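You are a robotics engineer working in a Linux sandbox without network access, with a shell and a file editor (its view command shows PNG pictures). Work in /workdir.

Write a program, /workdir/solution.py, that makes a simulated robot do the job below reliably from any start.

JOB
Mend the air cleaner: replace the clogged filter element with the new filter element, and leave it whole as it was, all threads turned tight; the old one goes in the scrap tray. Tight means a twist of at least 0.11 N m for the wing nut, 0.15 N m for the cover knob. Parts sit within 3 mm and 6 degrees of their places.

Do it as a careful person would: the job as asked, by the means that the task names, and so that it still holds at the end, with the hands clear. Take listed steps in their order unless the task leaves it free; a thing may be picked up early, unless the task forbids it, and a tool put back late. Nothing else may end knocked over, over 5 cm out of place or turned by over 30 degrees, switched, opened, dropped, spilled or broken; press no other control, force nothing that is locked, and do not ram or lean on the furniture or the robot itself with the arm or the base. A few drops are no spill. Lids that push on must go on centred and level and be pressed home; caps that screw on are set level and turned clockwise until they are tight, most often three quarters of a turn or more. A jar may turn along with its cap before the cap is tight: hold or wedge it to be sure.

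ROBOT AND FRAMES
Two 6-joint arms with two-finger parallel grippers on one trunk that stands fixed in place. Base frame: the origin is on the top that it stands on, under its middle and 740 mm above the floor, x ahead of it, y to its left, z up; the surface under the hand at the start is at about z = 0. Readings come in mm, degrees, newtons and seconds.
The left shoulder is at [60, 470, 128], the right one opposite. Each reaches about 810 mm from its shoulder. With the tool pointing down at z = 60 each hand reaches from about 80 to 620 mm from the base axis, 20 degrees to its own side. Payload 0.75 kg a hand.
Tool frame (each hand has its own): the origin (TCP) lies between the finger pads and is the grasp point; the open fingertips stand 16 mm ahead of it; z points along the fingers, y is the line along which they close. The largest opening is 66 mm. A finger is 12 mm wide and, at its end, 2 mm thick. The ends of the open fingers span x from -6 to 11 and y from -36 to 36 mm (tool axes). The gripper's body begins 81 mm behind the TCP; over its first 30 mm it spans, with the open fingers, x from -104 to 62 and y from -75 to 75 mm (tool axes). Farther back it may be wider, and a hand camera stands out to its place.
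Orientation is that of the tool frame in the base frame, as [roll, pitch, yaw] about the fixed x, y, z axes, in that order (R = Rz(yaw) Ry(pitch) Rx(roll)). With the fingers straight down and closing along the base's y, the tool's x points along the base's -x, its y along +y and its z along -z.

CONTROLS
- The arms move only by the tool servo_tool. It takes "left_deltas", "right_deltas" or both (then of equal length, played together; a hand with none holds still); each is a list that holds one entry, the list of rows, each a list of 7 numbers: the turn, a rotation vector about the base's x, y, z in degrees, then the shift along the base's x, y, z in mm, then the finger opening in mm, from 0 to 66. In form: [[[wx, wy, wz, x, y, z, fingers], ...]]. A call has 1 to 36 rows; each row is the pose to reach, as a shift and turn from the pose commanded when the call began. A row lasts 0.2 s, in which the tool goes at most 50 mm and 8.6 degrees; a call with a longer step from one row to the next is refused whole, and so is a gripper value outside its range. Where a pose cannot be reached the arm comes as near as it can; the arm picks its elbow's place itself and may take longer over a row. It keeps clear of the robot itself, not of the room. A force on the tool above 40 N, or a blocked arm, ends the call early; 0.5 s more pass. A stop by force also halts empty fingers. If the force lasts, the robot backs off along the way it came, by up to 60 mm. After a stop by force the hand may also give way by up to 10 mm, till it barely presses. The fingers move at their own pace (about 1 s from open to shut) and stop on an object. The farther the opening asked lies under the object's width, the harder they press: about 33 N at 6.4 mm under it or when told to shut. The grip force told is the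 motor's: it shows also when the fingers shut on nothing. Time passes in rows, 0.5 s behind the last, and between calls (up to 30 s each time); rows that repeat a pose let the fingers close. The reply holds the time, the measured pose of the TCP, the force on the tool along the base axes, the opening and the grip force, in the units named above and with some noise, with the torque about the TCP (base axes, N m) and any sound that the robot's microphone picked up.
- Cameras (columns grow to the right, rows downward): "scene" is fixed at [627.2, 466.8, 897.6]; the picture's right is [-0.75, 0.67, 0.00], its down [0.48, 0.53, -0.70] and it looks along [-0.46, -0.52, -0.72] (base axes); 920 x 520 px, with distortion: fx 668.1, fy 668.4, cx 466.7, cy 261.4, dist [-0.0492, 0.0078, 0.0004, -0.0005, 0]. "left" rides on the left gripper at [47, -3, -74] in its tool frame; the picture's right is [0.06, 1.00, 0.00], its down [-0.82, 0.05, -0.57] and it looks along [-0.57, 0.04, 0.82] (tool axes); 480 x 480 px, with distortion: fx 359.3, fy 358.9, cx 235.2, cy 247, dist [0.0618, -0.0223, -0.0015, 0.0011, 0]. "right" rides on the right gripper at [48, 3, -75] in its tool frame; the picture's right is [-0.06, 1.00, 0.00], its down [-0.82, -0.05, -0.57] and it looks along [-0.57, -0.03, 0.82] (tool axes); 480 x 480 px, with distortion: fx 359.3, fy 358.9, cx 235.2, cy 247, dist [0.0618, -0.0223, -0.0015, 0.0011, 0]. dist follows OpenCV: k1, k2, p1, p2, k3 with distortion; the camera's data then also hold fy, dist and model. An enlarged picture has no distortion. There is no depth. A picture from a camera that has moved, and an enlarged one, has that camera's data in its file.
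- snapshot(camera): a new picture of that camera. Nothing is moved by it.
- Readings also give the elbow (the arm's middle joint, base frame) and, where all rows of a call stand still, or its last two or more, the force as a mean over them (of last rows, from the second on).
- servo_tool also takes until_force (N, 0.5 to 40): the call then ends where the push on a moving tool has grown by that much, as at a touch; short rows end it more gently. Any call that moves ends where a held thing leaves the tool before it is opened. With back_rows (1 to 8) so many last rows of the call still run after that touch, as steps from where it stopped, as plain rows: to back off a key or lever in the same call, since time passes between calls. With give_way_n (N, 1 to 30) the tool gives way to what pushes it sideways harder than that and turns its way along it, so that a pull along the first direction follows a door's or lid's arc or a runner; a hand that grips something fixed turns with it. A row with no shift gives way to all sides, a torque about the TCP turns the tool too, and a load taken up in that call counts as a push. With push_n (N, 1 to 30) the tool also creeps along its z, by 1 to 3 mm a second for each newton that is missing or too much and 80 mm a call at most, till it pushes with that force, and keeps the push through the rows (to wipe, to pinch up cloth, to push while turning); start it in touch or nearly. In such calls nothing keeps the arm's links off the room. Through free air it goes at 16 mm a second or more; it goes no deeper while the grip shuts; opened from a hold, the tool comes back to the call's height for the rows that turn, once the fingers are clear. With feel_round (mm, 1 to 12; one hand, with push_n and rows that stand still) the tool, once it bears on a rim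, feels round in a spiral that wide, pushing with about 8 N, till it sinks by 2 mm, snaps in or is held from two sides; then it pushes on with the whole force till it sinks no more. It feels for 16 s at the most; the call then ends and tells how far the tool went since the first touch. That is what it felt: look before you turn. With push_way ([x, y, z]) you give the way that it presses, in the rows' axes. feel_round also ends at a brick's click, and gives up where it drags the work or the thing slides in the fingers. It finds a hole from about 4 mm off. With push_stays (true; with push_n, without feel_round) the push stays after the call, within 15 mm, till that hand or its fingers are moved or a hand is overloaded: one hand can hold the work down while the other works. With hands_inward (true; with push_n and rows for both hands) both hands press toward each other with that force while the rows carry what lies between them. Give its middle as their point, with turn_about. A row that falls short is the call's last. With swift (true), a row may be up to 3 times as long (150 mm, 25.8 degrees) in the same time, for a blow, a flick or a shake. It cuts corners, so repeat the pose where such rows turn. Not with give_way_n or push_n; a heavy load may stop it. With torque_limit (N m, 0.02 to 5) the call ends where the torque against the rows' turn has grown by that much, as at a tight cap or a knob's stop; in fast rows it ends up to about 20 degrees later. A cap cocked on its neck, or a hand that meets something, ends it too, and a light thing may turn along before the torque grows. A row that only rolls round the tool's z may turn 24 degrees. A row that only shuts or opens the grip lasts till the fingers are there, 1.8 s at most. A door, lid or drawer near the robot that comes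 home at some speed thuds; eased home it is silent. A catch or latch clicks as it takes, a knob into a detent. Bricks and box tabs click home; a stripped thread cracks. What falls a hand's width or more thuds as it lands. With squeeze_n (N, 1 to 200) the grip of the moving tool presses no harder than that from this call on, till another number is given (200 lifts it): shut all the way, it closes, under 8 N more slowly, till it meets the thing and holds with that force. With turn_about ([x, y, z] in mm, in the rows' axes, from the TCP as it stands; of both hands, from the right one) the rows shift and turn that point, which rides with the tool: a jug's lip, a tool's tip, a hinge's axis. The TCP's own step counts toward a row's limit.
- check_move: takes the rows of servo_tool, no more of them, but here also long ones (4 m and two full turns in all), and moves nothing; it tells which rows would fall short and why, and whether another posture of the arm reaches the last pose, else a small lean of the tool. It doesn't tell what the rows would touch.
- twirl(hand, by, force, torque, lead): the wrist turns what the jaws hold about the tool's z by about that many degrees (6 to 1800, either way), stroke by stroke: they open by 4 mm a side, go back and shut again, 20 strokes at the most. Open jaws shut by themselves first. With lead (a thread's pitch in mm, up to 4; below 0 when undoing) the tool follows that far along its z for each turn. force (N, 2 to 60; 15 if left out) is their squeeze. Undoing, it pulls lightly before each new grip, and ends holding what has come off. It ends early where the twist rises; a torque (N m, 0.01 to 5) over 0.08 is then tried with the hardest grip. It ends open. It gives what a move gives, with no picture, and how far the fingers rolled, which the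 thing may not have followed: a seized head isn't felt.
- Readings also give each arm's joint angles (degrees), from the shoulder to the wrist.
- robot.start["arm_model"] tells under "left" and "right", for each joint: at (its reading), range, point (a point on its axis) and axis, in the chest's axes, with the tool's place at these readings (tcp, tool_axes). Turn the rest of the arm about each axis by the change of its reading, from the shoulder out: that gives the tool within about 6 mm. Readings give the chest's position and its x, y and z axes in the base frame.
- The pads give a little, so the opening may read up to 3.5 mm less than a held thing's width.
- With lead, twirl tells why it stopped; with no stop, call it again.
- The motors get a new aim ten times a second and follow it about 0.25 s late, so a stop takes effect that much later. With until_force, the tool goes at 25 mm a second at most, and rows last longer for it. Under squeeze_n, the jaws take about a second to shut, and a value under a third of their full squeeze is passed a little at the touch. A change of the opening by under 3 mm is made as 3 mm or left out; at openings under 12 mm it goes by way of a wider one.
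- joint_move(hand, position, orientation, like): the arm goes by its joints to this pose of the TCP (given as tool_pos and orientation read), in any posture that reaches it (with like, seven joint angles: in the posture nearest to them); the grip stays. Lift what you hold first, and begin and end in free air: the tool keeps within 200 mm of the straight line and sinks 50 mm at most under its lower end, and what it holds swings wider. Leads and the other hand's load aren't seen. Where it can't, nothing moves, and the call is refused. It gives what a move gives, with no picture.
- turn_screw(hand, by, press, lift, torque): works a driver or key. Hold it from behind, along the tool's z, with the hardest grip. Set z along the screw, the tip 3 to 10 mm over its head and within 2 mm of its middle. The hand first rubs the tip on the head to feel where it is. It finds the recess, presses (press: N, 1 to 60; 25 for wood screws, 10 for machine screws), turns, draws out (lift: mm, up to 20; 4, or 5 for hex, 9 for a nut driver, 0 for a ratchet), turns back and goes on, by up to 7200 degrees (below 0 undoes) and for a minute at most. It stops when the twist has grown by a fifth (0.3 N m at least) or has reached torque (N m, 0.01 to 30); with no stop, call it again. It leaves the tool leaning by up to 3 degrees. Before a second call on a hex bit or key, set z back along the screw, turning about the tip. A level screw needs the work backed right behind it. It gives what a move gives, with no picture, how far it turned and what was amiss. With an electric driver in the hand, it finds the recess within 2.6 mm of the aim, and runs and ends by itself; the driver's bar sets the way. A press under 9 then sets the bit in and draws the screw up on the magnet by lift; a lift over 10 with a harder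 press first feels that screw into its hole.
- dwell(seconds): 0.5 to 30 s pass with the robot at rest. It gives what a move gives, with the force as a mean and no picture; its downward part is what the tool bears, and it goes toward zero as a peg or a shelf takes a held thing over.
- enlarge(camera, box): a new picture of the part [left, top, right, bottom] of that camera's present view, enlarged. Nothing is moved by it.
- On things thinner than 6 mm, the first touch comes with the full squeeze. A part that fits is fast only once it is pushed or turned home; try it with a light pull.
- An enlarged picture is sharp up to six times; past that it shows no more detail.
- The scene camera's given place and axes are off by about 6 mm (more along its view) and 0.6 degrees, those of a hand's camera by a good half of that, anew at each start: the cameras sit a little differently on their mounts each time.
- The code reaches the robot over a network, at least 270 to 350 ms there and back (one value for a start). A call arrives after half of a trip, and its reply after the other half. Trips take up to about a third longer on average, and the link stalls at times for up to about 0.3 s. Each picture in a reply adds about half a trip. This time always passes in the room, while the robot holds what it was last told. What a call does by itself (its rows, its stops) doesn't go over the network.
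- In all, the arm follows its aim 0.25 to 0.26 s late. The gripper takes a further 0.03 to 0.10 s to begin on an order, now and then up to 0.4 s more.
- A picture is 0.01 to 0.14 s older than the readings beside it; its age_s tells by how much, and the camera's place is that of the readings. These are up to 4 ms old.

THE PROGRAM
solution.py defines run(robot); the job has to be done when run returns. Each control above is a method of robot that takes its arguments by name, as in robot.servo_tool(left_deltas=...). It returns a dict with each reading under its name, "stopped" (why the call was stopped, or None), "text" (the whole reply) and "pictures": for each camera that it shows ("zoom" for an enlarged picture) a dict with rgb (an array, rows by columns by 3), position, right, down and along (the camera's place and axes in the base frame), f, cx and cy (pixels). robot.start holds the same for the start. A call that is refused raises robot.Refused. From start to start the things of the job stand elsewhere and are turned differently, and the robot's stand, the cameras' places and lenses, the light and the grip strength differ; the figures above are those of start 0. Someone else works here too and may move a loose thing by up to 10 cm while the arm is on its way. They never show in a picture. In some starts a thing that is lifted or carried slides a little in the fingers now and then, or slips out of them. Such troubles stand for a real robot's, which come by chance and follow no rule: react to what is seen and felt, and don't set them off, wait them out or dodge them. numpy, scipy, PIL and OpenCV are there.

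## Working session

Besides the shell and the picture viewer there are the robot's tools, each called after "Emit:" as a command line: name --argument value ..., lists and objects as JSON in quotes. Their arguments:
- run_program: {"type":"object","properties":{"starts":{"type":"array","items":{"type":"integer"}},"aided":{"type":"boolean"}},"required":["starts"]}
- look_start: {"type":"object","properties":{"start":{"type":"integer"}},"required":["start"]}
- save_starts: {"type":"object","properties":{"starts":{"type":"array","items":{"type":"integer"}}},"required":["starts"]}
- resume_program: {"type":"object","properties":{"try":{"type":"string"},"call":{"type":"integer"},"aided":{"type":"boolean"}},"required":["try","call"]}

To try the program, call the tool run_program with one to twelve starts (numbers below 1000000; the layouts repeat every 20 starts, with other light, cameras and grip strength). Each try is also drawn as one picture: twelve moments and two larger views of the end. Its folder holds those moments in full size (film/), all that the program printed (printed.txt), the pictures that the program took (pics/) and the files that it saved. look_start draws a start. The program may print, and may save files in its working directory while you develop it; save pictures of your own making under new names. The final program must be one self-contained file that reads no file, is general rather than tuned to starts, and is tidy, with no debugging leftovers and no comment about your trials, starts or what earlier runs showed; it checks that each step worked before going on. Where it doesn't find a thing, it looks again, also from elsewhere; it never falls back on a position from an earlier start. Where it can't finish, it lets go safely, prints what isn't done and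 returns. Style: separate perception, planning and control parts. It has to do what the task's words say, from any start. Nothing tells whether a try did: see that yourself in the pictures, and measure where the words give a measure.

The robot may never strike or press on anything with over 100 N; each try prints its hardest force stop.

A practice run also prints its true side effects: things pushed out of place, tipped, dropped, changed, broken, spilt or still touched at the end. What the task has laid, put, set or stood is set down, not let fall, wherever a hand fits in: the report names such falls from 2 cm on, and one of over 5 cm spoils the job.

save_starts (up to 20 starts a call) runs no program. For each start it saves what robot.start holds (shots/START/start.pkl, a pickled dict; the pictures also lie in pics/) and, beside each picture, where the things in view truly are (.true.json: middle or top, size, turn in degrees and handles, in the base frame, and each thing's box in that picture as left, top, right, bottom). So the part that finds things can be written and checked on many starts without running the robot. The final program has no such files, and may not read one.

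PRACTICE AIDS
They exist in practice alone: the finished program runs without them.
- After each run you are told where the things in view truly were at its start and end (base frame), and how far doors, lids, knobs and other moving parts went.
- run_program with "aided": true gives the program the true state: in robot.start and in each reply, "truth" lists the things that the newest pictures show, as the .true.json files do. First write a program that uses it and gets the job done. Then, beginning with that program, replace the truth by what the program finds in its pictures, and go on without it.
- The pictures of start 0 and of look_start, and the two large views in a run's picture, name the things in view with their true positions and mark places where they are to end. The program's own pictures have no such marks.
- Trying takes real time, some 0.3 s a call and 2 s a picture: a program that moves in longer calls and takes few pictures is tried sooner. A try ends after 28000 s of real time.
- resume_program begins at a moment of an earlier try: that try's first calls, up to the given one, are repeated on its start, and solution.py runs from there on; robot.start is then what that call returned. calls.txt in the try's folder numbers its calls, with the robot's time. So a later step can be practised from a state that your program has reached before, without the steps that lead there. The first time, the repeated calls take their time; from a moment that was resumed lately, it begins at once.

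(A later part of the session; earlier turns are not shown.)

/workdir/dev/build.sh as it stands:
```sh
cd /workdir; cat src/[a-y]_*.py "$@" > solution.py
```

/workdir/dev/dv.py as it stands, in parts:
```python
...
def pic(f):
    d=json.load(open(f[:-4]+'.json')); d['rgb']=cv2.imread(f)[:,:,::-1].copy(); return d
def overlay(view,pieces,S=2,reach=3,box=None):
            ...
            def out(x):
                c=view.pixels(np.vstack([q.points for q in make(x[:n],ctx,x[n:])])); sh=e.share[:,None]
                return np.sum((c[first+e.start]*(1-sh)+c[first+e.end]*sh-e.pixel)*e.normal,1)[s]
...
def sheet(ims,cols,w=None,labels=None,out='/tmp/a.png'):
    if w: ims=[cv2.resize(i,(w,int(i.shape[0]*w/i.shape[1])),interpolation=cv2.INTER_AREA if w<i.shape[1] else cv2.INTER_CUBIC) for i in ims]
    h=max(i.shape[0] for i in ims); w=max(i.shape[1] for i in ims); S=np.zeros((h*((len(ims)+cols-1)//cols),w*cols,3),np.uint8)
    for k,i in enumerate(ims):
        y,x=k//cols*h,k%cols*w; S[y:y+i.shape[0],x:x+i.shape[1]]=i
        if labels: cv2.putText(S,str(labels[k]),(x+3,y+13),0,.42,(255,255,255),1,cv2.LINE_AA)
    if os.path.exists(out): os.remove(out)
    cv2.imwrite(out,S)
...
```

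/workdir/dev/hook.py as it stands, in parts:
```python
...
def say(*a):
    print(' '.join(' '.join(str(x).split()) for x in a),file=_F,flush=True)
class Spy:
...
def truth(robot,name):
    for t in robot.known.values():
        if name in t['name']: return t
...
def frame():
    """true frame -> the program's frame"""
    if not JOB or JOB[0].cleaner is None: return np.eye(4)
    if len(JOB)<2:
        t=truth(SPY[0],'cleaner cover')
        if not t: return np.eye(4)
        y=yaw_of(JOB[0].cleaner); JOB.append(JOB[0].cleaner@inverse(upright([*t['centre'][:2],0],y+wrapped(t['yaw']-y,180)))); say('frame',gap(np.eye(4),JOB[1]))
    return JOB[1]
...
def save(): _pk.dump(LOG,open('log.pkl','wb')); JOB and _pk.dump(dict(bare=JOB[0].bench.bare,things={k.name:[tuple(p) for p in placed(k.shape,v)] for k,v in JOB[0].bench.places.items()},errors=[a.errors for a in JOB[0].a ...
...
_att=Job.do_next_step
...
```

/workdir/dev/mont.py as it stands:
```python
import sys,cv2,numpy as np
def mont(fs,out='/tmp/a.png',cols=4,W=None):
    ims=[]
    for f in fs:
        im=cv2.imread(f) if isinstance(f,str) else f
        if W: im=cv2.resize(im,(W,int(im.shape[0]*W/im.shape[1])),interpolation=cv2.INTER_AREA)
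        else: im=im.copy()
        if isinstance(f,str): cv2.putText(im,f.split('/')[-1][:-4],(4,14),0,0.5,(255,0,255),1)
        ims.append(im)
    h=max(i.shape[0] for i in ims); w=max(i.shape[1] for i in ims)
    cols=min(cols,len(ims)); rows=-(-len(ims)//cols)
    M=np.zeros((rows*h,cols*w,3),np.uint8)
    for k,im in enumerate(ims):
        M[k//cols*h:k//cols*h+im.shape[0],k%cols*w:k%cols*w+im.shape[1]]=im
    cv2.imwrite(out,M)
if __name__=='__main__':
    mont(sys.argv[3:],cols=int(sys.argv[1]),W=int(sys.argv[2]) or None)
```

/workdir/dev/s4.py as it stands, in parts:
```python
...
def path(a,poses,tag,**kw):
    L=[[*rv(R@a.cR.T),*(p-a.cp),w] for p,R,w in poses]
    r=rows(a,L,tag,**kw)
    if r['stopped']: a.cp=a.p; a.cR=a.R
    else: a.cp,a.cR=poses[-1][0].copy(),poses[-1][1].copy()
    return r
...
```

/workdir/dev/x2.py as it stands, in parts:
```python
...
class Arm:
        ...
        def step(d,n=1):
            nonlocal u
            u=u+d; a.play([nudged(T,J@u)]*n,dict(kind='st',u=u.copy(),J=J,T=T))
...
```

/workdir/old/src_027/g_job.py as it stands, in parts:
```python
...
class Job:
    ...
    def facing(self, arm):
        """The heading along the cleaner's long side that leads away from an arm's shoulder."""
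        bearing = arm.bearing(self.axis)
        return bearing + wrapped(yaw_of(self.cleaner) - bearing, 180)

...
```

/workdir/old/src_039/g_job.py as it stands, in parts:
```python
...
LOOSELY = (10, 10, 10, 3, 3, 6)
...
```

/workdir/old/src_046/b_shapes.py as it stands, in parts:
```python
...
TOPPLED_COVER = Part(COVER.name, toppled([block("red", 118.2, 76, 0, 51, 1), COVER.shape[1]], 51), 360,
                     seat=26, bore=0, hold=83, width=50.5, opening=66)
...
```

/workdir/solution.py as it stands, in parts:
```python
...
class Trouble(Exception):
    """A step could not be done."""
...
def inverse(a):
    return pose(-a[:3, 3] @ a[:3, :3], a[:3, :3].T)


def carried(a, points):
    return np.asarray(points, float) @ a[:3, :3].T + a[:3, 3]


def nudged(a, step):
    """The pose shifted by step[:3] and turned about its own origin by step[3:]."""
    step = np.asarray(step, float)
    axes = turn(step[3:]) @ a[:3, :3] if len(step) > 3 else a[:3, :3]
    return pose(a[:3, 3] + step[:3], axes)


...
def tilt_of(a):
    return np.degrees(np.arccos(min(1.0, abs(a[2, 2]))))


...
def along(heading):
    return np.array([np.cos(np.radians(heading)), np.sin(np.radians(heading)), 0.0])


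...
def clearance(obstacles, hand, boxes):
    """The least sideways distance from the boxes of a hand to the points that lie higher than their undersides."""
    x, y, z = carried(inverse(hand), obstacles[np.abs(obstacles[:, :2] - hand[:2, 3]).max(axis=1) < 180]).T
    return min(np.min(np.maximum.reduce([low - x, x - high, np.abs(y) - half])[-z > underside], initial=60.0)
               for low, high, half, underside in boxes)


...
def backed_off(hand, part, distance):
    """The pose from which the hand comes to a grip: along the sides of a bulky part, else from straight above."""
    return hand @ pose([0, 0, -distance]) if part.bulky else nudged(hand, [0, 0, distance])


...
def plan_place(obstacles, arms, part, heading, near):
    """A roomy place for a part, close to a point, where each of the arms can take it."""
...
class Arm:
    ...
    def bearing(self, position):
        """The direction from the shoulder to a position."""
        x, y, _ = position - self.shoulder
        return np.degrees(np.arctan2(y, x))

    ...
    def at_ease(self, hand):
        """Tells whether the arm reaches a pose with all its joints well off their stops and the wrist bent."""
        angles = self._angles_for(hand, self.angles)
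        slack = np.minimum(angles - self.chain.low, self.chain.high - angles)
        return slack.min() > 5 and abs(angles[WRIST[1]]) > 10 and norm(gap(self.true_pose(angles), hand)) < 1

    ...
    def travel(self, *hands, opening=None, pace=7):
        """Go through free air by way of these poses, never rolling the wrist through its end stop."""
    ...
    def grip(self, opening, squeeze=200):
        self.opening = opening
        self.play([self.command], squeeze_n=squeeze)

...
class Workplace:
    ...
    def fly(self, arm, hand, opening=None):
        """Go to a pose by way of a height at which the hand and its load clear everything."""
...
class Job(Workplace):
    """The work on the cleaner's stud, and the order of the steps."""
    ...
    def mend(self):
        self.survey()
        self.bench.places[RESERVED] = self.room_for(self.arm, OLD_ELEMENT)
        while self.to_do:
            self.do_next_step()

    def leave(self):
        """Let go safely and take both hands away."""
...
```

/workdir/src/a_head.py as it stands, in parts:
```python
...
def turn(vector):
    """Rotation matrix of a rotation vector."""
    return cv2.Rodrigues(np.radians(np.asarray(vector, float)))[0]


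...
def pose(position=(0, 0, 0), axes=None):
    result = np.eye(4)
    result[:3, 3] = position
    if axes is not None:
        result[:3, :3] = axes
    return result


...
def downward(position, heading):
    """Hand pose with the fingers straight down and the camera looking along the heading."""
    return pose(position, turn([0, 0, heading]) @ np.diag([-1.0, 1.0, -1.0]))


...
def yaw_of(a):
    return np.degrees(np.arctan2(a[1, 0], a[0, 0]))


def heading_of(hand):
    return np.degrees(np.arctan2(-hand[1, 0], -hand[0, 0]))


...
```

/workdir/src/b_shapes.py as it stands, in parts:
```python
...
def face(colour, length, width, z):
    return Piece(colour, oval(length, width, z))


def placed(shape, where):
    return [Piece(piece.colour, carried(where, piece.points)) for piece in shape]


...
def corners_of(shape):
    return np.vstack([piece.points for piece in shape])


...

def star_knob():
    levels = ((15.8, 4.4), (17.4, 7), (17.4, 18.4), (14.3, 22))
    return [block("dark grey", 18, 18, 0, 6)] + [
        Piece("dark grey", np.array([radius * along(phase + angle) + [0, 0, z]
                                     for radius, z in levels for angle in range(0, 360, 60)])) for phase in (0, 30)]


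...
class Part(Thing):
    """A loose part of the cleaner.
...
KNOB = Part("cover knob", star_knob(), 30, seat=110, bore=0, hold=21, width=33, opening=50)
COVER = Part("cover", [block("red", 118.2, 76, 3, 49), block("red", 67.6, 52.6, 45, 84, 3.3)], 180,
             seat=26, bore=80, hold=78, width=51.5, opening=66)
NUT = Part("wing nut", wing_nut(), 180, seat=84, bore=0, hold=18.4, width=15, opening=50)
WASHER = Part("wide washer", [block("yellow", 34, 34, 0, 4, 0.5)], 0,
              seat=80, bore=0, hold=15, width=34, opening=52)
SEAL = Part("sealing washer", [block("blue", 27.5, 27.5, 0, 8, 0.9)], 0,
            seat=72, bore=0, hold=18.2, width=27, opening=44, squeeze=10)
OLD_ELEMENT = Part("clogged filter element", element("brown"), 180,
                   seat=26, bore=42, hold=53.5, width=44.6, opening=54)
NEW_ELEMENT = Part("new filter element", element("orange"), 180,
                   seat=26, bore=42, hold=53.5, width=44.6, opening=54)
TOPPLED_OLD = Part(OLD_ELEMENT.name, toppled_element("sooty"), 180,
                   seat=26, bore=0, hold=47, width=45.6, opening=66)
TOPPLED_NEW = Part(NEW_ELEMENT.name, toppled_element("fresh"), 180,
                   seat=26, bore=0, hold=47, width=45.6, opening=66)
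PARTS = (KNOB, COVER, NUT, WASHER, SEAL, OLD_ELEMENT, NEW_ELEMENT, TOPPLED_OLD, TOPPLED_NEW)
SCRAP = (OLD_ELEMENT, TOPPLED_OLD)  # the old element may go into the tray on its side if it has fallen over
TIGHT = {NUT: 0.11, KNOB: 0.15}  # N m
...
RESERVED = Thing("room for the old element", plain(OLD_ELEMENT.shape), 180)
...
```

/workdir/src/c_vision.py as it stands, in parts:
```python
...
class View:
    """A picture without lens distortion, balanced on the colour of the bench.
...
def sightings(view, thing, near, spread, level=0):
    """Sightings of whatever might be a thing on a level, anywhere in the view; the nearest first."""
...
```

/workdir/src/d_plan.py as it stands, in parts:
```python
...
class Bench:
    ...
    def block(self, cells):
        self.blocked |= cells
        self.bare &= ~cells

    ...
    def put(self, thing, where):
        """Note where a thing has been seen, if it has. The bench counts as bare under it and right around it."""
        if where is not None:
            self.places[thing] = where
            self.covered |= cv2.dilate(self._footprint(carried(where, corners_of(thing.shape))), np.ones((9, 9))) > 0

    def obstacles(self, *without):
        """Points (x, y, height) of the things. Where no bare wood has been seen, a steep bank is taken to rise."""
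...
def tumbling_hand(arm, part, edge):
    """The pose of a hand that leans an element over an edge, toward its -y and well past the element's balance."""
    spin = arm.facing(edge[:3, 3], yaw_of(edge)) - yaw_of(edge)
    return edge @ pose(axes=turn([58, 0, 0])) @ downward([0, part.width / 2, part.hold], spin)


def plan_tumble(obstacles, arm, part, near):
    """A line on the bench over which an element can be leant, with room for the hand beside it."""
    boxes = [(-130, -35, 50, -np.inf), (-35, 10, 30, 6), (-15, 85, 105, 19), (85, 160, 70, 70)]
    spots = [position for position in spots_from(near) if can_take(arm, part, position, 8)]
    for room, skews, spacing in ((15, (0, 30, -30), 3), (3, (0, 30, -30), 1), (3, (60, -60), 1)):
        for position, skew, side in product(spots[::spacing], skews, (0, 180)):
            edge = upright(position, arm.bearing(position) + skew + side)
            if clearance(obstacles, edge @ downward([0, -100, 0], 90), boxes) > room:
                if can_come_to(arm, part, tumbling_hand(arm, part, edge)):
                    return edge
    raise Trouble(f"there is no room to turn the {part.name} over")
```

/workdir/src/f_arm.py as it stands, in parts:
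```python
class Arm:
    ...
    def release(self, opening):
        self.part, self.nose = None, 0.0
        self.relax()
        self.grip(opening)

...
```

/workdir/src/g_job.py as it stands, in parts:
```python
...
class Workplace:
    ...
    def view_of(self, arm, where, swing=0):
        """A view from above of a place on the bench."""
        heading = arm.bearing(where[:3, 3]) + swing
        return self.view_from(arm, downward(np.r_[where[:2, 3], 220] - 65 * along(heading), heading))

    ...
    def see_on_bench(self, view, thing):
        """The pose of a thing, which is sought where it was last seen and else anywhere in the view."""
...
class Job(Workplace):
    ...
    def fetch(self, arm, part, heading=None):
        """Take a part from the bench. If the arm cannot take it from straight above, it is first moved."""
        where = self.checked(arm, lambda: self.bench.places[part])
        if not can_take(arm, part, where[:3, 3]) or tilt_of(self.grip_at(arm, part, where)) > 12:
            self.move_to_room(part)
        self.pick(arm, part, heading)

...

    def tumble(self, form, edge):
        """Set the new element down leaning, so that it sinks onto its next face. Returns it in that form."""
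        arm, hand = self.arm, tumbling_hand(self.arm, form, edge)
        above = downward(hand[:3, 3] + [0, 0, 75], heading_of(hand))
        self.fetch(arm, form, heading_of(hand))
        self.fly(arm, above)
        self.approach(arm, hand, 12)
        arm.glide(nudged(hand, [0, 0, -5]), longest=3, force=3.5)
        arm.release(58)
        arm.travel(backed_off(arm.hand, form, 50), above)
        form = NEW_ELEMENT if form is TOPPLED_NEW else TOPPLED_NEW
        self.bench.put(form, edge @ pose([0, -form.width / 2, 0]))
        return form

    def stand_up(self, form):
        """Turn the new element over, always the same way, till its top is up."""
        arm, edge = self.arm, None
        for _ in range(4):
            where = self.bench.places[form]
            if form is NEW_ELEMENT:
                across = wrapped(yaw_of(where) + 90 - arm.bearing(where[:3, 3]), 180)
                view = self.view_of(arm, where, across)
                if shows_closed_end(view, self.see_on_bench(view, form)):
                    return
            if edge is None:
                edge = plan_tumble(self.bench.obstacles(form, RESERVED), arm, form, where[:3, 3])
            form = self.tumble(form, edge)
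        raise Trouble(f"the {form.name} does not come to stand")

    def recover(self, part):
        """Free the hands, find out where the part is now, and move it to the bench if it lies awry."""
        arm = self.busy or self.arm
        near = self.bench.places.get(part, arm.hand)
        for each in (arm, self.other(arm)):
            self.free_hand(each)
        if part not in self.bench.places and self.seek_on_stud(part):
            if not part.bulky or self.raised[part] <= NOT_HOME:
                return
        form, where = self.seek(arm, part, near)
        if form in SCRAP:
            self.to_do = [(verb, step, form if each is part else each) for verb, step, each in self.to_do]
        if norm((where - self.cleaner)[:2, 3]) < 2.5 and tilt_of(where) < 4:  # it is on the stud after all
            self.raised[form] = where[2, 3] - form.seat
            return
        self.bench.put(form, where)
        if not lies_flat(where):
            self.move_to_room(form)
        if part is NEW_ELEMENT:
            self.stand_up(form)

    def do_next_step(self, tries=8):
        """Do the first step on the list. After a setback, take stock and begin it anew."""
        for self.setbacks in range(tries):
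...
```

View /tmp/x.png

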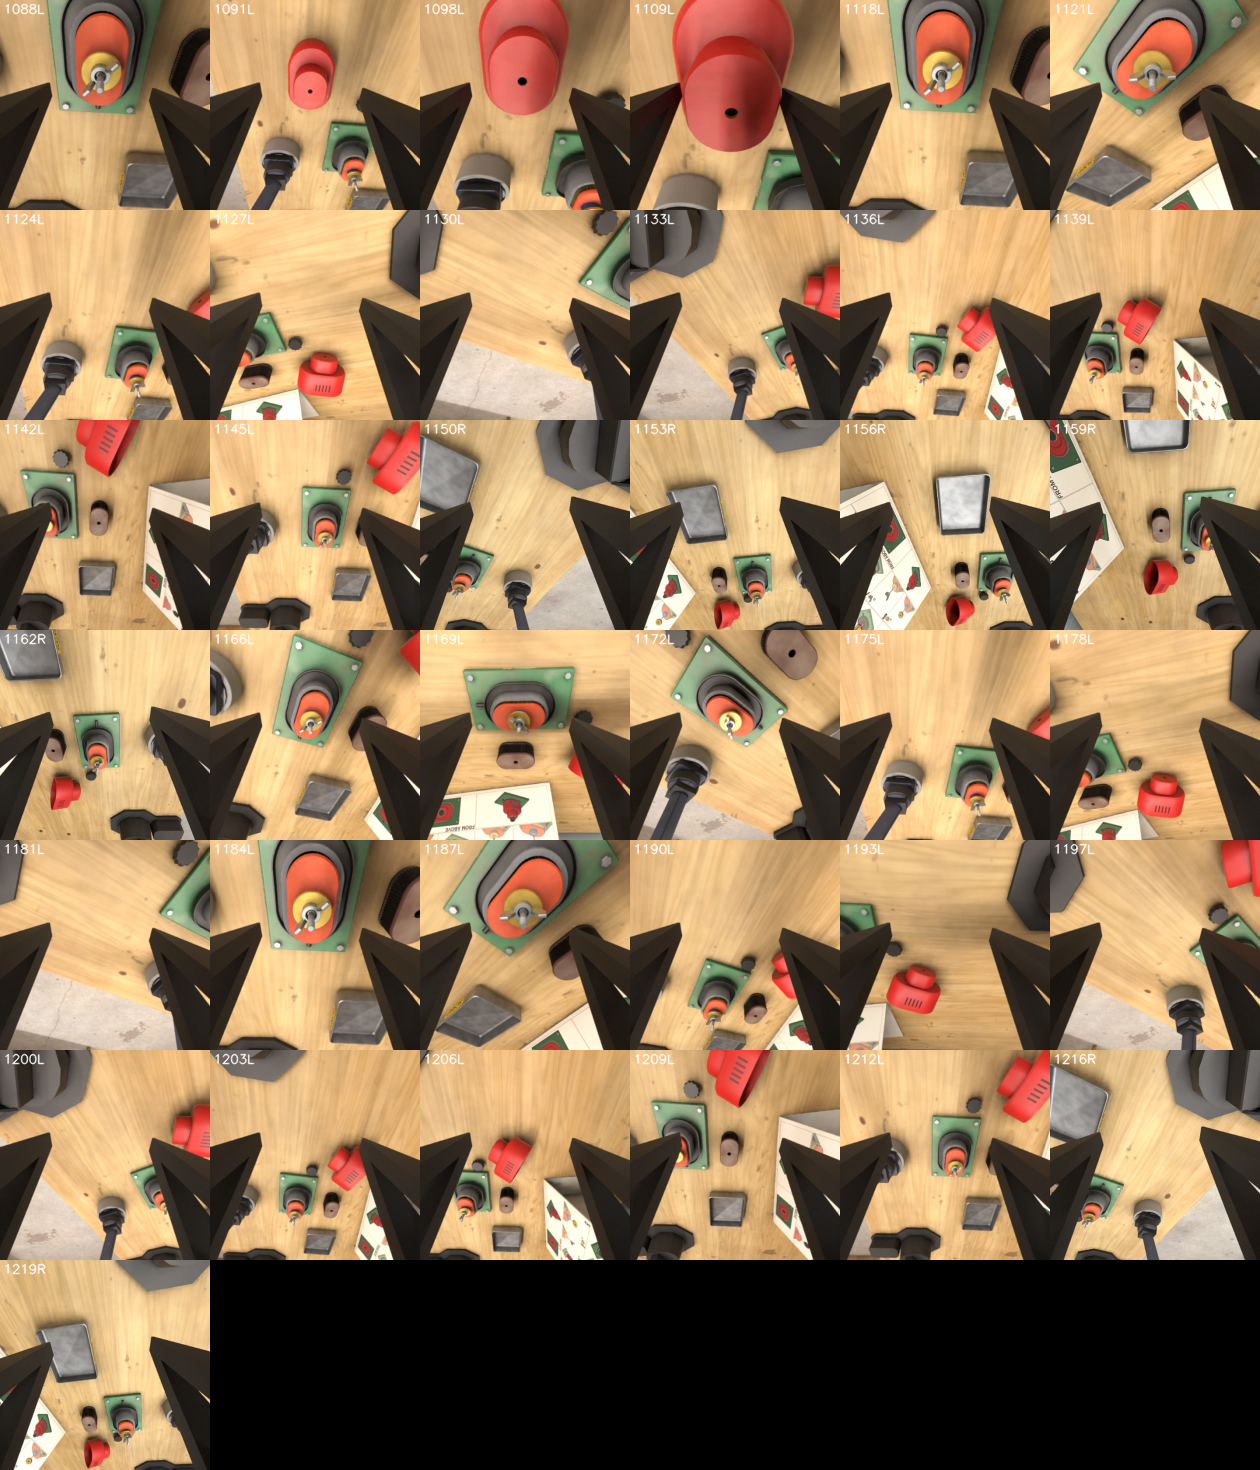

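```bash
cd /workdir; grep -l "stand_cover_up" runs/*/dev.txt; for f in $(grep -l "stand_cover_up" runs/*/dev.txt); do echo "== $f"; grep -E "stand_cover_up|TRUE air cleaner cover" $f | cut -c1-190 | head -24; done; grep -hE "TRUE air cleaner cover" runs/04[0-7]_*/dev.txt | grep -vE "tilt (0|1|2|None) " | sort | uniq | head -30; cat dev/dv.py; cat dev/m_job.py; awk '$1>=1044 && $1<=1056' runs/066_start1309/calls.txt
```

```text
runs/046_start16/dev.txt
== runs/046_start16/dev.txt
!!! SURPRISE checked<pick<stand_cover_up<recover view 385 cells 12 at [ -83.75 -146.25] near [ -11.24 -123.13 7.97]
!!! SURPRISE checked<pick<stand_cover_up<recover view 385 cells 12 at [ -83.75 -146.25] near [ -11.24 -123.13 7.97]
396 t669 r go_straight<pick<stand_cover_up [ -41.2 -125. 173.7] h75 tl14.8 lag [-0.3 0. -0.3] F [ 3 -7 -2] Tz 0.01 w 65.9  ["right hand out of reach, approached as far as the arm can: row 1 
397 t670 r shift<pick<stand_cover_up [ -41.2 -125. 173.7] h75 tl14.8 lag [-0.3 0. -0.3] F [ 3 -8 -1] Tz -0.03 w 65.9  ["right hand out of reach, approached as far as the arm can: row 1 (row 
!!! TROUBLE pick<stand_cover_up<recover<rec the fingers are not around the cover
"""dev helpers on top of src"""
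import sys,glob,json,pickle,os
sys.path.insert(0,'/workdir/dev')
for f in sorted(glob.glob('/workdir/src/[a-y]_*.py')): exec(compile(open(f).read(),f,'exec'),globals())
np.set_printoptions(precision=2, suppress=True, linewidth=200)
from mont import mont
def pic(f):
    d=json.load(open(f[:-4]+'.json')); d['rgb']=cv2.imread(f)[:,:,::-1].copy(); return d
def overlay(view,pieces,S=2,reach=3,box=None):
    im=cv2.resize(np.clip(view.rgb,0,255).astype(np.uint8)[:,:,::-1].copy(),None,fx=S,fy=S,interpolation=cv2.INTER_CUBIC)
    e=visible_edges(view,pieces)
    if len(e.piece):
        o=edge_offsets(view,pieces,e,reach)
        for p,n,d in zip(e.pixel,e.normal,o):
            q=lambda x: tuple(np.round(((x+.5)*S-.5)*8).astype(int))
            if np.isfinite(d): cv2.line(im,q(p),q(p+n*d*4),(0,255,255),1,cv2.LINE_AA,3)
            cv2.circle(im,q(p),8,(255,0,255) if np.isfinite(d) else (255,255,0),-1,cv2.LINE_AA,3)
    if box is not None: im=im[box[1]*S:box[3]*S,box[0]*S:box[2]*S]
    return im
def crop(view,pieces,size=300,pad=12):
    q=view.pixels(corners_of(pieces)); c=(q.max(0)+q.min(0))/2; r=int(min(240,(q.max(0)-q.min(0)).max()/2+pad)); S=3 if r<100 else 2 if r<170 else 1
    return cv2.resize(cv2.getRectSubPix(overlay(view,pieces,S=S),(2*S*r,2*S*r),tuple(c*S)),(size,size),interpolation=cv2.INTER_AREA)
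def view_of(e):
    v=View(e['pic'],e['gains']); v.camera=e['camera']; hand=e['hand'] if 'hand' in e else e['tool']@PADS
    v.hide(placed(fingers(e['width'])+finger_roots(e['width']),hand)); return v
def bundle(items,make,p0,sp,spv,rounds=(6,3,2,2),verbose=True):
    """items: list of (view,ctx,hidden); make(p,ctx,v)->pieces. Shared p, per-view v."""
    p0=np.array(p0,float); p=p0.copy(); sp=np.array(sp,float); spv=np.array(spv,float); V=[np.zeros(len(spv)) for _ in items]; n=len(p)
    for reach in rounds:
        H=np.diag(sp**-2.); g=-(p-p0)/sp**2; st=[]
        for k,(view,ctx) in enumerate(items):
            f=fit_outlines(view,lambda v:make(p,ctx,v),spv,(8,6,4,reach) if reach==rounds[0] else (reach,),V[k]); V[k]=f.values; st.append(f)
            if f.count<20: continue
            P=make(p,ctx,V[k]); e=visible_edges(view,P); o=edge_offsets(view,P,e,reach); s=np.isfinite(o)
            first=np.cumsum([0]+[len(x.points) for x in P])[e.piece]
            def out(x):
                c=view.pixels(np.vstack([q.points for q in make(x[:n],ctx,x[n:])])); sh=e.share[:,None]
                return np.sum((c[first+e.start]*(1-sh)+c[first+e.end]*sh-e.pixel)*e.normal,1)[s]
            x=np.r_[p,V[k]]; J=np.array([out(x+.02*d)/.02 for d in np.eye(len(x))]).T; w=1/(1+(o[s]/(reach/3))**2)**2
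            A=J.T*w@J; b=J.T*w@o[s]; A[n:,n:]+=np.diag(spv**-2.); b[n:]-=V[k]/spv**2
            Ai=np.linalg.inv(A[n:,n:]); H+=A[:n,:n]-A[:n,n:]@Ai@A[n:,:n]; g+=b[:n]-A[:n,n:]@Ai@b[n:]
        p=p+np.linalg.solve(H,g)
        if verbose: print('p',p,'err %.3f sup %.2f'%(np.median([f.error for f in st]),np.median([f.support for f in st])))
    if verbose: print('sd',np.sqrt(np.diag(np.linalg.inv(H))))
    return p,V,st
def toolpose(r,side): return pose(r[side+'_tool_pos'],Rotation.from_euler('xyz',r[side+'_orientation'],degrees=True).as_matrix())
def load(run):
    d=glob.glob('/workdir/runs/%s*'%run)[0]; L=pickle.load(open(d+'/log.pkl','rb')); R=pickle.load(open(d+'/replies.pkl','rb'))
    for e in L:
        e['pic']=R[e['n']]['pictures'][e['side']]
        if isinstance(e['pic']['rgb'],bytes): e['pic']['rgb']=cv2.imdecode(np.frombuffer(e['pic']['rgb'],np.uint8),1)
        pass; e['T']={t['name']:t for t in e['truth'] or []}
    return L
def sheet(ims,cols,w=None,labels=None,out='/tmp/a.png'):
    if w: ims=[cv2.resize(i,(w,int(i.shape[0]*w/i.shape[1])),interpolation=cv2.INTER_AREA if w<i.shape[1] else cv2.INTER_CUBIC) for i in ims]
    h=max(i.shape[0] for i in ims); w=max(i.shape[1] for i in ims); S=np.zeros((h*((len(ims)+cols-1)//cols),w*cols,3),np.uint8)
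    for k,i in enumerate(ims):
        y,x=k//cols*h,k%cols*w; S[y:y+i.shape[0],x:x+i.shape[1]]=i
        if labels: cv2.putText(S,str(labels[k]),(x+3,y+13),0,.42,(255,255,255),1,cv2.LINE_AA)
    if os.path.exists(out): os.remove(out)
    cv2.imwrite(out,S)
def bgr(e): return np.ascontiguousarray(e['pic']['rgb'][:,:,::-1])
def ortho(e,P,z,rx,ry,S=6,plane=None):
    """picture rectified on the level z of pose P, with 10 mm grid ticks"""
    v=View(e['pic'],e['gains']); xs=np.arange(-rx,rx,1/S); ys=np.arange(ry,-ry,-1/S); X,Y=np.meshgrid(xs,ys)
    pts=np.c_[X.ravel(),Y.ravel(),np.full(X.size,z)] if plane is None else np.c_[X.ravel(),np.zeros(X.size),Y.ravel()+z]
    px=v.pixels(carried(inverse(e['camera'])@P,pts)).reshape(*X.shape,2).astype(np.float32)
    im=np.clip(cv2.remap(v.rgb,px,None,cv2.INTER_CUBIC),0,255).astype(np.uint8)[:,:,::-1].copy()
    for x in range(-int(rx)//5*5,int(rx)+1,5):
        for y in range(-int(ry)//5*5,int(ry)+1,5): cv2.circle(im,(int((x+rx)*S),int((ry-y)*S)),2 if x%10==0 and y%10==0 else 1,(255,0,255) if x and y else (0,255,255),-1)
    return im
def run(robot):
    robot=Spy(robot)
    try:
        j=Job(robot)
        try: j.mend(); say('DONE',robot.t)
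        except (Trouble,robot.Refused) as t: say('FAILED',t)
        j.leave()
    finally: save()
1044 1463.4 s dwell
1045 1463.7 s snapshot
1046 1466.0 s servo_tool
1047 1467.6 s servo_tool
1048 1470.2 s servo_tool
1049 1471.2 s servo_tool
1050 1473.5 s servo_tool
1051 1476.2 s servo_tool
1052 1477.2 s joint_move
1053 1478.6 s dwell
1054 1478.9 s snapshot
1055 1481.8 s servo_tool
1056 1483.1 s dwell
```

```bash
cd /workdir; python - <<'EOF'
def edit(p,pairs):
    s=open(p).read()
    for a,b in pairs:
        assert s.count(a)==1,(a,s.count(a))
        s=s.replace(a,b)
    open(p,'w').write(s)
edit('src/b_shapes.py',[
('''def star_knob():''','''def toppled_cover():
    """The cover on its flat side, open toward -y, with the origin under the middle of its wide part."""
    return placed([block("red", 118.2, 76, 0, 51, 1), COVER.shape[1]], pose([0, -25.5, 38], turn([-90, 0, 0])))


def star_knob():'''),
('''PARTS = (KNOB, COVER, NUT, WASHER, SEAL, OLD_ELEMENT, NEW_ELEMENT, TOPPLED_OLD, TOPPLED_NEW)
''','''TOPPLED_COVER = Part(COVER.name, toppled_cover(), 360, seat=26, bore=0, hold=83, width=50.5, opening=66)
PARTS = (KNOB, COVER, NUT, WASHER, SEAL, OLD_ELEMENT, NEW_ELEMENT, TOPPLED_OLD, TOPPLED_NEW, TOPPLED_COVER)
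TURNED_OVER = {NEW_ELEMENT: TOPPLED_NEW, TOPPLED_NEW: NEW_ELEMENT, TOPPLED_COVER: COVER}
''')])
edit('src/d_plan.py',[
('''    """The pose of a hand that leans an element over an edge, toward its -y and well past the element's balance."""
    spin = arm.facing(edge[:3, 3], yaw_of(edge)) - yaw_of(edge)
    return edge @ pose(axes=turn([58, 0, 0])) @ downward([0, part.width / 2, part.hold], spin)
''','''    """The pose of a hand that leans a part over an edge, toward its -y and well past the part's balance."""
    spin, lean = arm.facing(edge[:3, 3], yaw_of(edge)) - yaw_of(edge), 65 if part is TOPPLED_COVER else 58
    return edge @ pose(axes=turn([lean, 0, 0])) @ downward([0, part.width / 2, part.hold], spin)
'''),
('''    """A line on the bench over which an element can be leant, with room for the hand beside it."""
    boxes = [(-130, -35, 50, -np.inf), (-35, 10, 30, 6), (-15, 85, 105, 19), (85, 160, 70, 70)]
''','''    """A line on the bench over which a part can be leant, with room for the hand. A held one goes toward its own -y."""
    larger = 32 * (part is TOPPLED_COVER)
    boxes = [(-130 - larger, -35, 50 + larger / 2, -np.inf), (-35, 10, 30, 6), (-15, 85, 105, 19), (85, 160, 70, 70)]
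    sides = [heading_of(arm.hand) - yaw_of(arm.load)] if arm.part else (0, 180)
'''),
("product(spots[::spacing], skews, (0, 180))","product(spots[::spacing], skews, sides)"),
("edge @ downward([0, -100, 0], 90)","edge @ downward([0, -100 - larger, 0], 90)")])
edit('src/g_job.py',[
('''    def tumble(self, form, edge):
        """Set the new element down leaning, so that it sinks onto its next face. Returns it in that form."""
        arm, hand = self.arm, tumbling_hand(self.arm, form, edge)
        above = downward(hand[:3, 3] + [0, 0, 75], heading_of(hand))
        self.fetch(arm, form, heading_of(hand))
''','''    def tumble(self, form, edge):
        """Set the held part down leaning, so that it sinks onto its next face. Returns it in that form."""
        arm, hand = self.arm, tumbling_hand(self.arm, form, edge)
        above = downward(hand[:3, 3] + [0, 0, 75], heading_of(hand))
'''),
('''        arm.release(58)
''','''        arm.release(form.width + 13)
'''),
('''        form = NEW_ELEMENT if form is TOPPLED_NEW else TOPPLED_NEW
        self.bench.put(form, edge @ pose([0, -form.width / 2, 0]))
        return form

    def stand_up(self, form):
''','''        form = TURNED_OVER[form]
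        self.bench.put(form, edge @ pose([0, corners_of(form.shape)[:, 1].min(), 0]))
        return form

    def stand_cover_up(self):
        """Turn the toppled cover onto its rim. Each further try takes it the other way round."""
        arm, where = self.arm, self.bench.places[TOPPLED_COVER]
        self.fetch(arm, TOPPLED_COVER, yaw_of(where) + 180 * self.setbacks)
        self.tumble(TOPPLED_COVER, plan_tumble(self.bench.obstacles(RESERVED), arm, TOPPLED_COVER, where[:3, 3]))
        self.see_on_bench(self.view_of(arm, self.bench.places[COVER]), COVER)

    def stand_element_up(self, form):
'''),
('''            form = self.tumble(form, edge)
''','''            self.fetch(arm, form, heading_of(tumbling_hand(arm, form, edge)))
            form = self.tumble(form, edge)
'''),
('''        if part is NEW_ELEMENT:
            self.stand_up(form)
''','''        if part is NEW_ELEMENT:
            self.stand_element_up(form)
        elif form is TOPPLED_COVER:
            self.stand_cover_up()
''')])
EOF
cat > dev/t_tc.py <<'EOF'
import sys; sys.path.insert(0,'/workdir/dev')
from dv import *
fs=sorted(glob.glob('/workdir/runs/066_start1309/pics/*_left.png'),key=lambda f:int(os.path.basename(f).split('_')[0]))
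ims=[];lab=[]
for f in fs:
    n=int(os.path.basename(f).split('_')[0])
    if n not in (1091,1098,1109,1127,1136,1139,1142,1145,1178,1193,1206,1209): continue
    v=View(pic(f)); out=[]
    for part in (COVER,TOPPLED_COVER):
        best=max(sightings(v,part,None,LOOSELY),key=lambda s:s.support*s.contrast,default=None)
        out.append(None if best is None else (np.round(best.pose[:3,3]),round(yaw_of(best.pose)),np.round(best[1:],2)))
    print(n,out); ims.append(overlay(v,placed(TOPPLED_COVER.shape,best.pose),S=1) if best else cv2.imread(f)); lab.append(n)
sheet(ims,4,340,lab,'/tmp/x.png')
EOF
python dev/t_tc.py; awk 'length>120' src/*.py
```

```text
1091 [(array([ 72., 244.,   1.]), -90, array([0.95, 0.98, 1.  ])), (array([ 64., 250.,   7.]), -92, array([0.7 , 0.23, 1.  ]))]
1098 [(array([ 69., 240.,   1.]), -90, array([0.97, 1.  , 0.78])), (array([ 64., 247.,   9.]), -90, array([0.73, 0.21, 0.69]))]
1109 [(array([ 69., 238.,   1.]), -90, array([0.88, 0.71, 0.78])), (array([ 65., 237.,   4.]), 90, array([0.68, 0.2 , 0.76]))]
1127 [(array([339., 193.,  19.]), -84, array([0.67, 0.31, 1.  ])), (array([335., 197.,  13.]), 71, array([0.85, 0.63, 1.  ]))]
1136 [(array([304., 182., -13.]), 68, array([0.73, 0.37, 1.  ])), (array([291., 187.,  -6.]), -60, array([0.7 , 0.36, 1.  ]))]
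1139 [(array([299., 189.,  -9.]), 25, array([0.73, 0.36, 1.  ])), (array([309., 188.,  -5.]), 66, array([0.89, 0.64, 1.  ]))]
1142 [(array([311., 199.,   4.]), 67, array([0.7 , 0.52, 0.64])), (array([318., 197.,  14.]), 66, array([0.89, 0.72, 0.58]))]
1145 [(array([325., 190., -14.]), -93, array([0.72, 0.48, 0.79])), (array([335., 193.,  10.]), 67, array([0.94, 0.92, 0.7 ]))]
1178 [(array([338., 194.,  20.]), -84, array([0.69, 0.31, 1.  ])), (array([337., 196.,  14.]), 69, array([0.86, 0.7 , 1.  ]))]
1193 [(array([327., 199.,  19.]), -82, array([0.72, 0.34, 1.  ])), (array([335., 201.,   8.]), 69, array([0.87, 0.56, 1.  ]))]
1206 [(array([300., 190.,  -8.]), 24, array([0.73, 0.42, 1.  ])), (array([316., 188.,   0.]), 65, array([0.92, 0.78, 1.  ]))]
1209 [(array([311., 199.,   4.]), 67, array([0.69, 0.49, 0.65])), (array([317., 198.,  14.]), 66, array([0.89, 0.68, 0.59]))]
```

View /tmp/x.png

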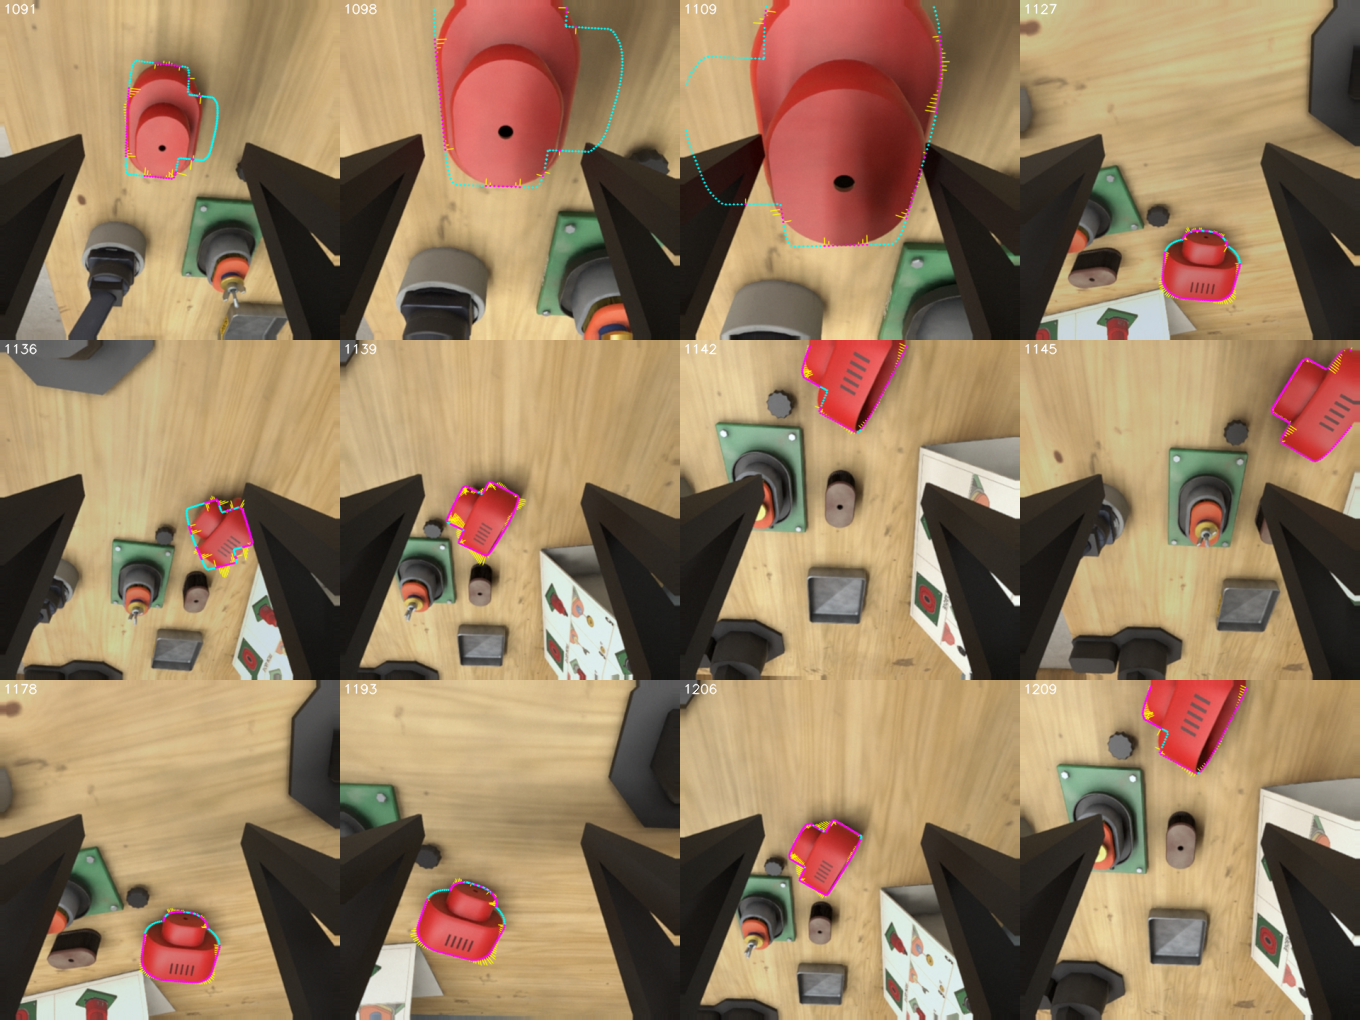

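```bash
cd /workdir; cat > dev/m_cover.py <<'EOF'
def seed(robot): return int(abs(sum(robot.start['right_tool_pos'])+robot.start['pictures']['scene']['position'][0]*7)*10)
def mishap(j,rng):
    state=[]
    def upset(part):
        arm=j.arm
        if state:
            t=truth(j.robot,'cleaner cover'); say('### RESULT setbacks',j.setbacks,t['centre'],'tilt',t.get('tilt')); return
        state.append(1); say('### UPSET call',j.robot.n)
        j.fetch(arm,part); near=j.axis+170*along(arm.bearing(j.axis)+rng.uniform(90,270))
        for _ in range(40):
            p=plan_place(j.bench.obstacles(RESERVED),[arm],part,j.heading,near)[:3,3]; lean=rng.uniform(58,68)*rng.choice([-1,1])
            hand=downward(p+[0,0,85],arm.bearing(p)+rng.uniform(-80,80))@pose([0,0,38])@pose(axes=turn([lean,0,0]))@pose([0,0,-38])
            if arm.at_ease(hand) and clearance(j.bench.obstacles(RESERVED),downward(hand[:3,3]+90*(hand[:3,3]-p)*[1,1,0]/34,0),[(-75,75,75,-30)])>0: break
            near=j.axis+rng.uniform(150,260)*along(arm.bearing(j.axis)+rng.uniform(90,270))
        j.fly(arm,nudged(hand,[0,0,70])); j.fly(arm,hand); arm.part=None; arm.grip(66); j.robot.dwell(seconds=2); arm.travel(nudged(backed_off(arm.hand,COVER,40),[0,0,60]))
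        raise Trouble('injected')
    return upset
def run(robot):
    robot=Spy(robot); rng=np.random.default_rng(seed(robot))
    try:
        j=Job(robot)
        j.to_do=j.to_do[:2]+[('test',mishap(j,rng),COVER),('fit',j.install,COVER)]
        try: j.mend(); say('DONE',robot.t)
        except (Trouble,robot.Refused) as t: say('FAILED',t)
        j.leave()
    finally: save()
_tu=Job.tumble
def tu(s,form,edge):
    say('### tumble',edge[:3,3],yaw_of(edge),'call',s.robot.n); return _tu(s,form,edge)
Job.tumble=tu
_sk=Job.seek
def sk(s,arm,part,near):
    form,where=_sk(s,arm,part,near); say('### seek',part.name,'toppled' if form is TOPPLED_COVER else 'upright',carried(inverse(frame()),carried(where,[0,16.5*(form is TOPPLED_COVER),form.height/2])),'yaw %.0f tilt %.0f'%(yaw_of(where),tilt_of(where)),'call',s.robot.n,'true',{k:truth(s.robot,'cleaner cover').get(k) for k in('centre','yaw','tilt')}); return form,where
Job.seek=sk
_dn=Job.do_next_step
def dn(s):
    Job_do=_att; _,step,part=s.to_do[0]; say('=== STEP',step.__name__,part.name,'call',s.robot.n,'t',s.robot.t); return _att(s,4)
Job.do_next_step=dn
EOF
sh dev/build.sh dev/hook.py dev/m_cover.py; python -c "import solution"
```

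```text
(no output)
```

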